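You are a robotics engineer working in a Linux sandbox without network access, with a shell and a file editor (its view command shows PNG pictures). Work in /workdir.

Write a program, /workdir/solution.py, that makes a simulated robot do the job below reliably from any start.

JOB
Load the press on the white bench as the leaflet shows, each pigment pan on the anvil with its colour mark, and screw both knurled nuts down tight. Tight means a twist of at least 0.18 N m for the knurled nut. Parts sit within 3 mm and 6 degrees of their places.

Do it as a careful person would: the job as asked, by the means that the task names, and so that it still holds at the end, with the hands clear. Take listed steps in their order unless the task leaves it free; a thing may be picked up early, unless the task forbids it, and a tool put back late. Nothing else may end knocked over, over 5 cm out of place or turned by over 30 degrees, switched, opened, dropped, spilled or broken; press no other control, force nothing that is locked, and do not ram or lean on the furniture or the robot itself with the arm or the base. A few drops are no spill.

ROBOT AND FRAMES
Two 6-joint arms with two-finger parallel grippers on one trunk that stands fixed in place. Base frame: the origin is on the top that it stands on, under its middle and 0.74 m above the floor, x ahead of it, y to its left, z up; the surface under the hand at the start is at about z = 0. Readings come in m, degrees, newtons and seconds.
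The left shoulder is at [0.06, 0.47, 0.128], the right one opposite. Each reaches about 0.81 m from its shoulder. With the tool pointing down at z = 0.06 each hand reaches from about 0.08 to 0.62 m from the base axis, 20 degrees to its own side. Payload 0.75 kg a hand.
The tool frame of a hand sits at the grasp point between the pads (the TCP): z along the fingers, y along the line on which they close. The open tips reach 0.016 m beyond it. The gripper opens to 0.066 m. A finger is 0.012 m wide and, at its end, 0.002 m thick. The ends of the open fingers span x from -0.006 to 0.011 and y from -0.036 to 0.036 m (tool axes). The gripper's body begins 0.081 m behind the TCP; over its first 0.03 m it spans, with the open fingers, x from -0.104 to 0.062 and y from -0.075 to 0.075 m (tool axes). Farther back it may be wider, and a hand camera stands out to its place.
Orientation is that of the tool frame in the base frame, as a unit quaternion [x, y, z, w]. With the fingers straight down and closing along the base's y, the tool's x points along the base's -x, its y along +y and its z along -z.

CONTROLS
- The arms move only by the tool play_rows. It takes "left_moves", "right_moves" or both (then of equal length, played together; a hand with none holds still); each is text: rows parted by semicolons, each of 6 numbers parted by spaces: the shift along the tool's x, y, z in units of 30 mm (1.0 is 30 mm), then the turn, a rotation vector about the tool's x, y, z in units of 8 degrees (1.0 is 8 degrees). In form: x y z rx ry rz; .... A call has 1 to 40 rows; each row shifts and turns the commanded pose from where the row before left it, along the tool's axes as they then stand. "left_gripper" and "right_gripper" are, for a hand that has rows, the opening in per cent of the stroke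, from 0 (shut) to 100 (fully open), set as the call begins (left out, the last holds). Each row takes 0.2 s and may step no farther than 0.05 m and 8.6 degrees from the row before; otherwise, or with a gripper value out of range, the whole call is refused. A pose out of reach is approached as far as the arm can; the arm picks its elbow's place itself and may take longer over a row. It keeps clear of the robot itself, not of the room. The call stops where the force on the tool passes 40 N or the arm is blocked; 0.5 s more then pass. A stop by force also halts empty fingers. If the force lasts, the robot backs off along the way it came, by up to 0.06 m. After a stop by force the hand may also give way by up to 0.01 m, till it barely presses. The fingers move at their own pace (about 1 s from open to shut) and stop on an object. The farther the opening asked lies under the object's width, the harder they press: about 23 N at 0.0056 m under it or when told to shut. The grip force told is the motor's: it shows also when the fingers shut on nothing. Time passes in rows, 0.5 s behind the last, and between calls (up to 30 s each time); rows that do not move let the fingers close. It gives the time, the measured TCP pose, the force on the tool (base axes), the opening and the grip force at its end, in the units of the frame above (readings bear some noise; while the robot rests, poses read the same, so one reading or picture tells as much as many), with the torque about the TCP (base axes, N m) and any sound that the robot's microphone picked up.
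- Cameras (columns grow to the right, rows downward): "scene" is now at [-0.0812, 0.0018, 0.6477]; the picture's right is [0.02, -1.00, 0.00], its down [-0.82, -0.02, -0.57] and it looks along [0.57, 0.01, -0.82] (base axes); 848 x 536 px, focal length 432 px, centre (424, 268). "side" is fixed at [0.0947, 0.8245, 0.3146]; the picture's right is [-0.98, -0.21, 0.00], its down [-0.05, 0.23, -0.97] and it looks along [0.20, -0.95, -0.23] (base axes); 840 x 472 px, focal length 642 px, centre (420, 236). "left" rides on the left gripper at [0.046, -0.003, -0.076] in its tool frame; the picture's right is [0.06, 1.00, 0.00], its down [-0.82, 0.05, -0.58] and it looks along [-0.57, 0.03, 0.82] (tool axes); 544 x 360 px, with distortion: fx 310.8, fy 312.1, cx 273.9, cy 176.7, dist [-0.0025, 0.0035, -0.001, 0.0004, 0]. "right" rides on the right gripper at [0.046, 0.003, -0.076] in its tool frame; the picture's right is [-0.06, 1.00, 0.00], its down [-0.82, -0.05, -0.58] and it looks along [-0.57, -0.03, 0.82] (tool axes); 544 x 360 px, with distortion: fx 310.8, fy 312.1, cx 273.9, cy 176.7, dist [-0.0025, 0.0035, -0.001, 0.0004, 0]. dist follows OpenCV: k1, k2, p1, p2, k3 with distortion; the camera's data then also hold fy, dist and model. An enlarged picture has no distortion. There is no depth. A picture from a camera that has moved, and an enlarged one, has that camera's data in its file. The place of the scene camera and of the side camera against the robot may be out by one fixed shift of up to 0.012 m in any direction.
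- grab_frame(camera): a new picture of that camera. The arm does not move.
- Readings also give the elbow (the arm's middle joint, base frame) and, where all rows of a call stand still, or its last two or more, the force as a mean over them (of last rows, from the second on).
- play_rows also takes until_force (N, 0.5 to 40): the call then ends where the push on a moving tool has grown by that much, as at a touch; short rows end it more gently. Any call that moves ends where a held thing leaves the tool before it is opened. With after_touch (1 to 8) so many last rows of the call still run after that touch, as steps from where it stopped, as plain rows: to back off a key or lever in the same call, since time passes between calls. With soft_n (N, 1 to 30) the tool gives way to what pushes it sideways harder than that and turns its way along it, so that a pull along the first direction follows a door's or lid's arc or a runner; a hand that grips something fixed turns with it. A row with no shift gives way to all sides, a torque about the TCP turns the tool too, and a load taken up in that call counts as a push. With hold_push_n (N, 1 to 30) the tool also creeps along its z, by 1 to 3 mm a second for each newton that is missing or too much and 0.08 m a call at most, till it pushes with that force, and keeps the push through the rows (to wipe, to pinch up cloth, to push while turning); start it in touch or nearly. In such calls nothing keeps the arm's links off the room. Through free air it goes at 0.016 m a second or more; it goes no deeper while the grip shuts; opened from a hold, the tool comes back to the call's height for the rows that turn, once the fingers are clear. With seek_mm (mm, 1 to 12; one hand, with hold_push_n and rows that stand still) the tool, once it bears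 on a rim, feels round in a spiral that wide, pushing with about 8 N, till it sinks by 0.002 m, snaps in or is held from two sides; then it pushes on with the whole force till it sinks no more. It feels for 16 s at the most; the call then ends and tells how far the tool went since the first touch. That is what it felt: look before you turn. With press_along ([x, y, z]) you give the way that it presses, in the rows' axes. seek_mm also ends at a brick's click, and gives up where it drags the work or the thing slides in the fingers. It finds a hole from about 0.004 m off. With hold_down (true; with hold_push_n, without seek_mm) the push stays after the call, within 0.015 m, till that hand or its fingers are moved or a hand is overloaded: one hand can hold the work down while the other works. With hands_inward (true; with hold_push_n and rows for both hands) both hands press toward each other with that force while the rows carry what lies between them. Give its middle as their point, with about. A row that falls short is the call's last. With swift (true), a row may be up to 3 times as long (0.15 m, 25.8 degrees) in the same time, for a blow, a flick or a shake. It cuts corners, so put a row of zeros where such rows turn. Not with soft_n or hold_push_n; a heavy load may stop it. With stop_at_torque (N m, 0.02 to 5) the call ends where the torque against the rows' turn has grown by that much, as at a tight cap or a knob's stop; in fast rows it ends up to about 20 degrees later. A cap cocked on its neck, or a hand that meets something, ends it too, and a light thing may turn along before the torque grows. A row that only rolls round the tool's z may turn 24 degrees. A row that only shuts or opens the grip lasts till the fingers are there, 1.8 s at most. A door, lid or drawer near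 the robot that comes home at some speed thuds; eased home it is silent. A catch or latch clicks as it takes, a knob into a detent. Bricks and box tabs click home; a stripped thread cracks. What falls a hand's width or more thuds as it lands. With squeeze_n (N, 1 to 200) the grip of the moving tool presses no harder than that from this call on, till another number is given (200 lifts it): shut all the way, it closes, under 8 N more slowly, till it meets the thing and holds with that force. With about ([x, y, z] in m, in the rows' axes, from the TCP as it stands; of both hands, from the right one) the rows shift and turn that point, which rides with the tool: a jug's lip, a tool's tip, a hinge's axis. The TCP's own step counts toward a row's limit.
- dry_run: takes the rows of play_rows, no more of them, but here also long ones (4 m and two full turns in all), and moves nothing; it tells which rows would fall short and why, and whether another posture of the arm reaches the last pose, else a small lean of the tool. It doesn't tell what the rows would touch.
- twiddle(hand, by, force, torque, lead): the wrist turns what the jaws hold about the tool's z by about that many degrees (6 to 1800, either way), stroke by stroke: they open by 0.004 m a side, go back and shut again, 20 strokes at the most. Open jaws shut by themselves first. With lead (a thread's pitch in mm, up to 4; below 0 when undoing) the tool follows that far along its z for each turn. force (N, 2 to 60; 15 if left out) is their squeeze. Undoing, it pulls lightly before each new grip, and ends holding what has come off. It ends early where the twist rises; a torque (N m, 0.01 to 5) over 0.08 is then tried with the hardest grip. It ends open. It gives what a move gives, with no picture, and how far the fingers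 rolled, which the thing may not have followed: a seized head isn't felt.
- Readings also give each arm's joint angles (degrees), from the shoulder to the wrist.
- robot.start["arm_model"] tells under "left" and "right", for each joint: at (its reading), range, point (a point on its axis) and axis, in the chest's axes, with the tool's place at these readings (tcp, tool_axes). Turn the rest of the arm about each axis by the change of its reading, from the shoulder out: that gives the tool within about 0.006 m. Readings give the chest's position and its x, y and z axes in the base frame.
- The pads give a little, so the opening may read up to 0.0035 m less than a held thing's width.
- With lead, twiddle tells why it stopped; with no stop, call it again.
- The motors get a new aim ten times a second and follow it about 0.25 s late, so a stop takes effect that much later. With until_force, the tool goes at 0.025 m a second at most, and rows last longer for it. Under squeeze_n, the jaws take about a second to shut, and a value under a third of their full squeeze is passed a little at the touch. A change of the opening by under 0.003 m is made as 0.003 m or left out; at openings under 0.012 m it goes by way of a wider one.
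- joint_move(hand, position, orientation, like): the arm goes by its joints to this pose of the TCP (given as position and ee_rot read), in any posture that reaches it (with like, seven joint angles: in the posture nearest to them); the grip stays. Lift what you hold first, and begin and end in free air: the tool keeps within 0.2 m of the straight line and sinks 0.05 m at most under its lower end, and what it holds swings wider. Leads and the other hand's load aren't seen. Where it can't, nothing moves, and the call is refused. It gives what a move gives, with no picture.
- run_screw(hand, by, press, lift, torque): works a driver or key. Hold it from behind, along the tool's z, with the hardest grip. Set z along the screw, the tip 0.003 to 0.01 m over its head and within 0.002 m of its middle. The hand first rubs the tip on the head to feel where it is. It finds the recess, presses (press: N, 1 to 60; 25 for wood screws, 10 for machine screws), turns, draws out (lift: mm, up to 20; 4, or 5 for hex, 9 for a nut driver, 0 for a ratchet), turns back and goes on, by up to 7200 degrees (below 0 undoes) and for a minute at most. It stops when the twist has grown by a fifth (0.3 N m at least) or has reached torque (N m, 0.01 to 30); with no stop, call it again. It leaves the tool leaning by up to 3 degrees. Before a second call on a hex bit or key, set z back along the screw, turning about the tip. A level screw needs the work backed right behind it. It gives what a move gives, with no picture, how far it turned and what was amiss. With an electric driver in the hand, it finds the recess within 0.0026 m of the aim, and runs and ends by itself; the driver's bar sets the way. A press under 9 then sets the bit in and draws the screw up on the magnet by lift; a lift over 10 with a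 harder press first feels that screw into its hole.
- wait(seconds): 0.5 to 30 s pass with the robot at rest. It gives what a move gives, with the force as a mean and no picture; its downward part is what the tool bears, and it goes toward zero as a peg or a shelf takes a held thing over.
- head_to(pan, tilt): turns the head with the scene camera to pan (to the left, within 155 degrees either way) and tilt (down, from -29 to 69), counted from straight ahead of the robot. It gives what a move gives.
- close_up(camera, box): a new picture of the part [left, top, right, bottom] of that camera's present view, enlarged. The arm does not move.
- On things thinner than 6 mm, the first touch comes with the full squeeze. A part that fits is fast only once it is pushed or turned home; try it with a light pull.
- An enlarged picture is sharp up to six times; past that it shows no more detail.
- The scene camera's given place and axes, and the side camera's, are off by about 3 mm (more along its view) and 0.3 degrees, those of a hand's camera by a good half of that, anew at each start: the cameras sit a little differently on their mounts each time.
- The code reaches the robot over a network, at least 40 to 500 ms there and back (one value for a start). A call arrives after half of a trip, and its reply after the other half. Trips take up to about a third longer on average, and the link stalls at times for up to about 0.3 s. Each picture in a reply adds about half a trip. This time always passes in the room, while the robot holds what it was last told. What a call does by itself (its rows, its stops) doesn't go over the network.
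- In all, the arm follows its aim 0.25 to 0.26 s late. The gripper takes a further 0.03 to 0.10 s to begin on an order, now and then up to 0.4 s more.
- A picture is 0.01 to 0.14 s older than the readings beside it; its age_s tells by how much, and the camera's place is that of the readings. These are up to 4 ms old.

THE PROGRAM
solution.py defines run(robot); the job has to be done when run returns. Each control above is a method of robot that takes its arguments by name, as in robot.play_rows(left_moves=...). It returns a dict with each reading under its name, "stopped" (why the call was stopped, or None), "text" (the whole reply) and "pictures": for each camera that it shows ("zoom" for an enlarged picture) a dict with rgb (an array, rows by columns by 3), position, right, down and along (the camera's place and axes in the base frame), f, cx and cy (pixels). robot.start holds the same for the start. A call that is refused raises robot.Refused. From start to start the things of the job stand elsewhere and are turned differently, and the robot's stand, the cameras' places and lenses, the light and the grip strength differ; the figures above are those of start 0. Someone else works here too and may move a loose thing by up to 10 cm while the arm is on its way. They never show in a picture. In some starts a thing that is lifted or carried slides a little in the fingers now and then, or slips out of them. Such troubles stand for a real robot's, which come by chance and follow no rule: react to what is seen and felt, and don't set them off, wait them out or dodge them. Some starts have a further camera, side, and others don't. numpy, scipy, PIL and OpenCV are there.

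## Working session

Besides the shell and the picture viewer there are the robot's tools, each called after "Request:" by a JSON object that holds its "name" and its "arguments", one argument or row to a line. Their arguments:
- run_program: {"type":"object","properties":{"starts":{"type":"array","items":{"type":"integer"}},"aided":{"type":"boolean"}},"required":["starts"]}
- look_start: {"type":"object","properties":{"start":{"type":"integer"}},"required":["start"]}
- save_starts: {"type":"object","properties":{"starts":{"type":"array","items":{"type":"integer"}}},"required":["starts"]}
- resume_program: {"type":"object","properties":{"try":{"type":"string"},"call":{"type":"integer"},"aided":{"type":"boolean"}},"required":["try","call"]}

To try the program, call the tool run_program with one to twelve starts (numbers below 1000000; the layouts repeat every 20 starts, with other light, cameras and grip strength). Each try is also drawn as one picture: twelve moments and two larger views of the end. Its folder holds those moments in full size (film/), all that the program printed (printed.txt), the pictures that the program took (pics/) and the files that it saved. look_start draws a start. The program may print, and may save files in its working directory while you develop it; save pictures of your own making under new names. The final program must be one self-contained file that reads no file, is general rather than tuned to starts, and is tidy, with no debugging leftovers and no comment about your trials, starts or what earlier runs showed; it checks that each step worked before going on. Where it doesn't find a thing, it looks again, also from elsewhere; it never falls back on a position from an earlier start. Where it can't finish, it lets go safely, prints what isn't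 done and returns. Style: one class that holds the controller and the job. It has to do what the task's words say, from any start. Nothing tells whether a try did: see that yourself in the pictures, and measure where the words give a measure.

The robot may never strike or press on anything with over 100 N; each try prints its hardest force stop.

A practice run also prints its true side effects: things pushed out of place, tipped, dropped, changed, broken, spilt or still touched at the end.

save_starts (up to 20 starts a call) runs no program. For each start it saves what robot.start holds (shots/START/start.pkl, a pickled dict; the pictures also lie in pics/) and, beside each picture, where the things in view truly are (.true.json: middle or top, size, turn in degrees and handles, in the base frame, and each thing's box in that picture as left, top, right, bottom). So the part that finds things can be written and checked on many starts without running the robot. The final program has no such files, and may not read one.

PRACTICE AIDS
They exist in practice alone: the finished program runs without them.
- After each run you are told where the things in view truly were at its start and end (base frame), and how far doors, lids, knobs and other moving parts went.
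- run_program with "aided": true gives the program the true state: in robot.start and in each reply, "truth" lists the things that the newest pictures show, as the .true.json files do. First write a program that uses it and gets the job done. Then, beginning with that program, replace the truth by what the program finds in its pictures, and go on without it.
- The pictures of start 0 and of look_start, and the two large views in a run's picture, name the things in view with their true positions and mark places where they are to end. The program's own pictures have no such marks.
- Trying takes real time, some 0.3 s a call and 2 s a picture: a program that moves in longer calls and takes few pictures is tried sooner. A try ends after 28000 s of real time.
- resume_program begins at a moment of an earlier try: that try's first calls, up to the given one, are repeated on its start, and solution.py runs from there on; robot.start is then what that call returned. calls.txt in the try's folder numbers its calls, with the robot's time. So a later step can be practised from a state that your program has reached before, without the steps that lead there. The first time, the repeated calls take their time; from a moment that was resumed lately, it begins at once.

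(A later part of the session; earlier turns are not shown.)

Request:
{"name": "run_program", "arguments": {
  "starts": [21,22,25,29,30,31]
}}

```text
start 21: the program ran to its end; ended at 2674 s after 994 calls; force stops 0; side effects: none; picture: runs/036_start21/film.png
truly, at the start (base frame, m): three pan press middle [0.287, -0.091, 0.046], turned -18.0 degrees; pan of loose green pigment middle [0.208, 0.081, 0.015], turned -82.0 degrees; die collar middle [0.269, 0.234, 0.015], turned -82.0 degrees; pressing tile middle [0.348, 0.244, 0.014], turned -82.0 degrees; brass plunger middle [0.208, -0.362, 0.021], turned -85.0 degrees; pan of loose purple pigment middle [0.19, 0.223, 0.015], turned -82.0 degrees; die collar middle [0.278, 0.162, 0.015], turned -82.0 degrees; pressing tile middle [0.358, 0.173, 0.014], turned -82.0 degrees; brass plunger middle [0.213, -0.421, 0.021], turned -85.0 degrees; pan of loose orange pigment middle [0.199, 0.152, 0.015], turned -82.0 degrees; die collar middle [0.288, 0.091, 0.015], turned -82.0 degrees; pressing tile middle [0.367, 0.102, 0.014], turned -82.0 degrees; brass plunger middle [0.218, -0.481, 0.021], turned -85.0 degrees; guide plate middle [0.33, -0.411, 0.022], turned -85.0 degrees; pressure bar middle [0.397, -0.405, 0.018], turned -85.0 degrees; knurled nut middle [0.262, -0.377, 0.012], turned -85.0 degrees
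truly, at the end (base frame, m): three pan press middle [0.287, -0.091, 0.046], turned -18.0 degrees; pan of loose green pigment middle [0.242, -0.075, 0.024], turned -65.0 degrees; die collar middle [0.333, -0.105, 0.025], turned 143.0 degrees; pressing tile middle [0.334, -0.105, 0.029], turned -168.0 degrees; brass plunger middle [0.243, -0.076, 0.049], turned -117.0 degrees; pan of loose purple pigment middle [0.288, -0.092, 0.024], turned -74.0 degrees; die collar middle [0.288, -0.091, 0.025], turned -65.0 degrees; pressing tile middle [0.287, -0.091, 0.029], turned -109.0 degrees; brass plunger middle [0.288, -0.091, 0.049], turned -88.0 degrees; pan of loose orange pigment middle [0.334, -0.105, 0.024], turned 31.0 degrees; die collar middle [0.242, -0.076, 0.025], turned -41.0 degrees; pressing tile middle [0.242, -0.075, 0.029], turned -42.0 degrees; brass plunger middle [0.334, -0.106, 0.049], turned -118.0 degrees; guide plate middle [0.288, -0.091, 0.057], turned 162.0 degrees; pressure bar middle [0.287, -0.091, 0.071], turned 162.0 degrees; knurled nut middle [0.205, -0.065, 0.083], turned -64.0 degrees
The press is loaded and both nuts are tight.

start 22: the program ran to its end; ended at 2054 s after 856 calls; force stops 0; side effects: none; picture: runs/036_start22/film.png
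truly, at the start (base frame, m): three pan press middle [0.31, 0.037, 0.046], turned -107.0 degrees; pan of loose green pigment middle [0.222, 0.252, 0.015], turned -90.0 degrees; die collar middle [0.302, 0.395, 0.015], turned -90.0 degrees; pressing tile middle [0.382, 0.395, 0.014], turned -90.0 degrees; brass plunger middle [0.215, -0.234, 0.021], turned -90.0 degrees; pan of loose purple pigment middle [0.222, 0.396, 0.015], turned -90.0 degrees; die collar middle [0.302, 0.323, 0.015], turned -90.0 degrees; pressing tile middle [0.382, 0.323, 0.014], turned -90.0 degrees; brass plunger middle [0.215, -0.294, 0.021], turned -90.0 degrees; pan of loose orange pigment middle [0.222, 0.324, 0.015], turned -90.0 degrees; die collar middle [0.302, 0.251, 0.015], turned -90.0 degrees; pressing tile middle [0.382, 0.251, 0.014], turned -90.0 degrees; brass plunger middle [0.215, -0.354, 0.021], turned -90.0 degrees; guide plate middle [0.332, -0.294, 0.022], turned -90.0 degrees; pressure bar middle [0.4, -0.294, 0.018], turned -90.0 degrees; knurled nut middle [0.268, -0.254, 0.012], turned -90.0 degrees
truly, at the end (base frame, m): three pan press middle [0.31, 0.037, 0.046], turned -107.0 degrees; pan of loose green pigment middle [0.326, 0.082, 0.024], turned -154.0 degrees; die collar middle [0.296, -0.008, 0.025], turned 175.0 degrees; pressing tile middle [0.295, -0.008, 0.029], turned 172.0 degrees; brass plunger middle [0.325, 0.082, 0.049], turned -78.0 degrees; pan of loose purple pigment middle [0.311, 0.037, 0.024], turned -138.0 degrees; die collar middle [0.311, 0.037, 0.025], turned -139.0 degrees; pressing tile middle [0.312, 0.036, 0.029], turned -134.0 degrees; brass plunger middle [0.31, 0.037, 0.049], turned -93.0 degrees; pan of loose orange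 pigment middle [0.296, -0.009, 0.024], turned -167.0 degrees; die collar middle [0.326, 0.082, 0.025], turned -124.0 degrees; pressing tile middle [0.326, 0.083, 0.029], turned -150.0 degrees; brass plunger middle [0.296, -0.009, 0.049], turned -45.0 degrees; guide plate middle [0.31, 0.036, 0.057], turned -107.0 degrees; pressure bar middle [0.31, 0.036, 0.071], turned -107.0 degrees; knurled nut middle [0.336, 0.119, 0.083], turned -27.0 degrees
The press is loaded and both nuts are tight.

start 25: the program ran to its end; ended at 1849 s after 781 calls; force stops 0; side effects: none; picture: runs/036_start25/film.png
truly, at the start (base frame, m): three pan press middle [0.22, 0.0, 0.046], turned -17.0 degrees; pan of loose green pigment middle [0.266, 0.186, 0.015], turned -88.0 degrees; die collar middle [0.342, 0.332, 0.015], turned -88.0 degrees; pressing tile middle [0.422, 0.335, 0.014], turned -88.0 degrees; brass plunger middle [0.262, -0.19, 0.021], turned -90.0 degrees; pan of loose purple pigment middle [0.262, 0.33, 0.015], turned -88.0 degrees; die collar middle [0.344, 0.26, 0.015], turned -88.0 degrees; pressing tile middle [0.424, 0.263, 0.014], turned -88.0 degrees; brass plunger middle [0.262, -0.25, 0.021], turned -90.0 degrees; pan of loose orange pigment middle [0.264, 0.258, 0.015], turned -88.0 degrees; die collar middle [0.346, 0.188, 0.015], turned -88.0 degrees; pressing tile middle [0.426, 0.191, 0.014], turned -88.0 degrees; brass plunger middle [0.262, -0.31, 0.021], turned -90.0 degrees; guide plate middle [0.379, -0.25, 0.022], turned -90.0 degrees; pressure bar middle [0.447, -0.25, 0.018], turned -90.0 degrees; knurled nut middle [0.315, -0.21, 0.012], turned -90.0 degrees
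truly, at the end (base frame, m): three pan press middle [0.22, 0.001, 0.046], turned -17.0 degrees; pan of loose green pigment middle [0.174, 0.016, 0.024], turned 120.0 degrees; die collar middle [0.267, -0.013, 0.025], turned -75.0 degrees; pressing tile middle [0.266, -0.013, 0.029], turned -94.0 degrees; brass plunger middle [0.175, 0.016, 0.049], turned 12.0 degrees; pan of loose purple pigment middle [0.22, 0.001, 0.024], turned -56.0 degrees; die collar middle [0.22, 0.001, 0.025], turned -76.0 degrees; pressing tile middle [0.22, 0.001, 0.029], turned -91.0 degrees; brass plunger middle [0.221, 0.001, 0.049], turned -138.0 degrees; pan of loose orange pigment middle [0.266, -0.013, 0.024], turned -75.0 degrees; die collar middle [0.175, 0.016, 0.025], turned -38.0 degrees; pressing tile middle [0.175, 0.017, 0.029], turned -58.0 degrees; brass plunger middle [0.267, -0.013, 0.049], turned -135.0 degrees; guide plate middle [0.221, 0.001, 0.057], turned 163.0 degrees; pressure bar middle [0.22, 0.001, 0.071], turned 163.0 degrees; knurled nut middle [0.138, 0.026, 0.083], turned -87.0 degrees
The press is loaded and both nuts are tight.

start 29: the program ran to its end; ended at 1719 s after 795 calls; force stops 0; side effects: none; picture: runs/036_start29/film.png
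truly, at the start (base frame, m): three pan press middle [0.372, -0.026, 0.046], turned 130.0 degrees; pan of loose green pigment middle [0.268, 0.178, 0.015], turned -91.0 degrees; die collar middle [0.351, 0.32, 0.015], turned -91.0 degrees; pressing tile middle [0.431, 0.318, 0.014], turned -91.0 degrees; brass plunger middle [0.259, -0.237, 0.021], turned -93.0 degrees; pan of loose purple pigment middle [0.271, 0.322, 0.015], turned -91.0 degrees; die collar middle [0.35, 0.248, 0.015], turned -91.0 degrees; pressing tile middle [0.43, 0.246, 0.014], turned -91.0 degrees; brass plunger middle [0.256, -0.297, 0.021], turned -93.0 degrees; pan of loose orange pigment middle [0.27, 0.25, 0.015], turned -91.0 degrees; die collar middle [0.348, 0.176, 0.015], turned -91.0 degrees; pressing tile middle [0.428, 0.174, 0.014], turned -91.0 degrees; brass plunger middle [0.254, -0.357, 0.021], turned -93.0 degrees; guide plate middle [0.373, -0.303, 0.022], turned -93.0 degrees; pressure bar middle [0.441, -0.306, 0.018], turned -93.0 degrees; knurled nut middle [0.311, -0.26, 0.012], turned -93.0 degrees
truly, at the end (base frame, m): three pan press middle [0.373, -0.026, 0.046], turned 131.0 degrees; pan of loose green pigment middle [0.404, -0.063, 0.024], turned -83.0 degrees; die collar middle [0.342, 0.011, 0.025], turned -96.0 degrees; pressing tile middle [0.341, 0.01, 0.029], turned -114.0 degrees; brass plunger middle [0.404, -0.063, 0.049], turned -22.0 degrees; pan of loose purple pigment middle [0.373, -0.026, 0.024], turned -97.0 degrees; die collar middle [0.373, -0.026, 0.025], turned -111.0 degrees; pressing tile middle [0.373, -0.027, 0.029], turned -126.0 degrees; brass plunger middle [0.374, -0.026, 0.049], turned -52.0 degrees; pan of loose orange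 pigment middle [0.341, 0.011, 0.024], turned -97.0 degrees; die collar middle [0.405, -0.063, 0.025], turned -81.0 degrees; pressing tile middle [0.405, -0.064, 0.029], turned -95.0 degrees; brass plunger middle [0.342, 0.011, 0.049], turned -19.0 degrees; guide plate middle [0.373, -0.025, 0.057], turned -49.0 degrees; pressure bar middle [0.373, -0.025, 0.071], turned -50.0 degrees; knurled nut middle [0.429, -0.091, 0.083], turned -108.0 degrees
The press is loaded and both nuts are tight.

start 30: the program ran to its end; ended at 2054 s after 956 calls; force stops 1, the hardest at 40 N; side effects: none; picture: runs/036_start30/film.png
truly, at the start (base frame, m): three pan press middle [0.31, -0.078, 0.046], turned 89.0 degrees; pan of loose green pigment middle [0.21, 0.129, 0.015], turned -83.0 degrees; die collar middle [0.273, 0.281, 0.015], turned -83.0 degrees; pressing tile middle [0.352, 0.29, 0.014], turned -83.0 degrees; brass plunger middle [0.204, -0.293, 0.021], turned -88.0 degrees; pan of loose purple pigment middle [0.193, 0.272, 0.015], turned -83.0 degrees; die collar middle [0.281, 0.209, 0.015], turned -83.0 degrees; pressing tile middle [0.36, 0.219, 0.014], turned -83.0 degrees; brass plunger middle [0.206, -0.353, 0.021], turned -88.0 degrees; pan of loose orange pigment middle [0.201, 0.2, 0.015], turned -83.0 degrees; die collar middle [0.289, 0.138, 0.015], turned -83.0 degrees; pressing tile middle [0.369, 0.147, 0.014], turned -83.0 degrees; brass plunger middle [0.208, -0.413, 0.021], turned -88.0 degrees; guide plate middle [0.323, -0.349, 0.022], turned -88.0 degrees; pressure bar middle [0.391, -0.347, 0.018], turned -88.0 degrees; knurled nut middle [0.258, -0.311, 0.012], turned -88.0 degrees
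truly, at the end (base frame, m): three pan press middle [0.31, -0.078, 0.046], turned 89.0 degrees; pan of loose green pigment middle [0.309, -0.126, 0.024], turned -70.0 degrees; die collar middle [0.311, -0.03, 0.025], turned -113.0 degrees; pressing tile middle [0.311, -0.031, 0.029], turned -142.0 degrees; brass plunger middle [0.309, -0.126, 0.049], turned -59.0 degrees; pan of loose purple pigment middle [0.309, -0.078, 0.024], turned -83.0 degrees; die collar middle [0.31, -0.078, 0.025], turned -83.0 degrees; pressing tile middle [0.309, -0.078, 0.029], turned -98.0 degrees; brass plunger middle [0.31, -0.078, 0.049], turned -74.0 degrees; pan of loose orange pigment middle [0.311, -0.03, 0.024], turned 21.0 degrees; die collar middle [0.31, -0.126, 0.025], turned -113.0 degrees; pressing tile middle [0.309, -0.126, 0.029], turned -133.0 degrees; brass plunger middle [0.31, -0.03, 0.049], turned -14.0 degrees; guide plate middle [0.31, -0.079, 0.057], turned -91.0 degrees; pressure bar middle [0.31, -0.078, 0.071], turned -91.0 degrees; knurled nut middle [0.309, -0.164, 0.083], turned -94.0 degrees
The press is loaded and both nuts are tight.

start 31: the program ran to its end; ended at 2203 s after 989 calls; force stops 0; side effects: none; picture: runs/036_start31/film.png
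truly, at the start (base frame, m): three pan press middle [0.178, -0.074, 0.046], turned 126.0 degrees; pan of loose green pigment middle [0.211, 0.141, 0.015], turned -84.0 degrees; die collar middle [0.277, 0.292, 0.015], turned -84.0 degrees; pressing tile middle [0.356, 0.299, 0.014], turned -84.0 degrees; brass plunger middle [0.212, -0.29, 0.021], turned -90.0 degrees; pan of loose purple pigment middle [0.197, 0.284, 0.015], turned -84.0 degrees; die collar middle [0.284, 0.22, 0.015], turned -84.0 degrees; pressing tile middle [0.363, 0.228, 0.014], turned -84.0 degrees; brass plunger middle [0.212, -0.35, 0.021], turned -90.0 degrees; pan of loose orange pigment middle [0.204, 0.212, 0.015], turned -84.0 degrees; die collar middle [0.29, 0.148, 0.015], turned -84.0 degrees; pressing tile middle [0.37, 0.156, 0.014], turned -84.0 degrees; brass plunger middle [0.212, -0.41, 0.021], turned -90.0 degrees; guide plate middle [0.331, -0.235, 0.022], turned 89.0 degrees; pressure bar middle [0.397, -0.35, 0.018], turned -90.0 degrees; knurled nut middle [0.265, -0.31, 0.012], turned -90.0 degrees
truly, at the end (base frame, m): three pan press middle [0.178, -0.074, 0.046], turned 126.0 degrees; pan of loose green pigment middle [0.206, -0.113, 0.024], turned -97.0 degrees; die collar middle [0.15, -0.036, 0.025], turned -109.0 degrees; pressing tile middle [0.15, -0.036, 0.029], turned -108.0 degrees; brass plunger middle [0.206, -0.112, 0.049], turned -23.0 degrees; pan of loose purple pigment middle [0.179, -0.073, 0.024], turned -120.0 degrees; die collar middle [0.179, -0.073, 0.025], turned -109.0 degrees; pressing tile middle [0.179, -0.073, 0.029], turned -119.0 degrees; brass plunger middle [0.178, -0.074, 0.049], turned -38.0 degrees; pan of loose orange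 pigment middle [0.15, -0.035, 0.024], turned -93.0 degrees; die collar middle [0.205, -0.113, 0.025], turned -94.0 degrees; pressing tile middle [0.206, -0.113, 0.029], turned -114.0 degrees; brass plunger middle [0.15, -0.035, 0.049], turned 23.0 degrees; guide plate middle [0.178, -0.073, 0.057], turned 126.0 degrees; pressure bar middle [0.179, -0.074, 0.071], turned -54.0 degrees; knurled nut middle [0.229, -0.143, 0.083], turned -94.0 degrees
The press is loaded and both nuts are tight.
```

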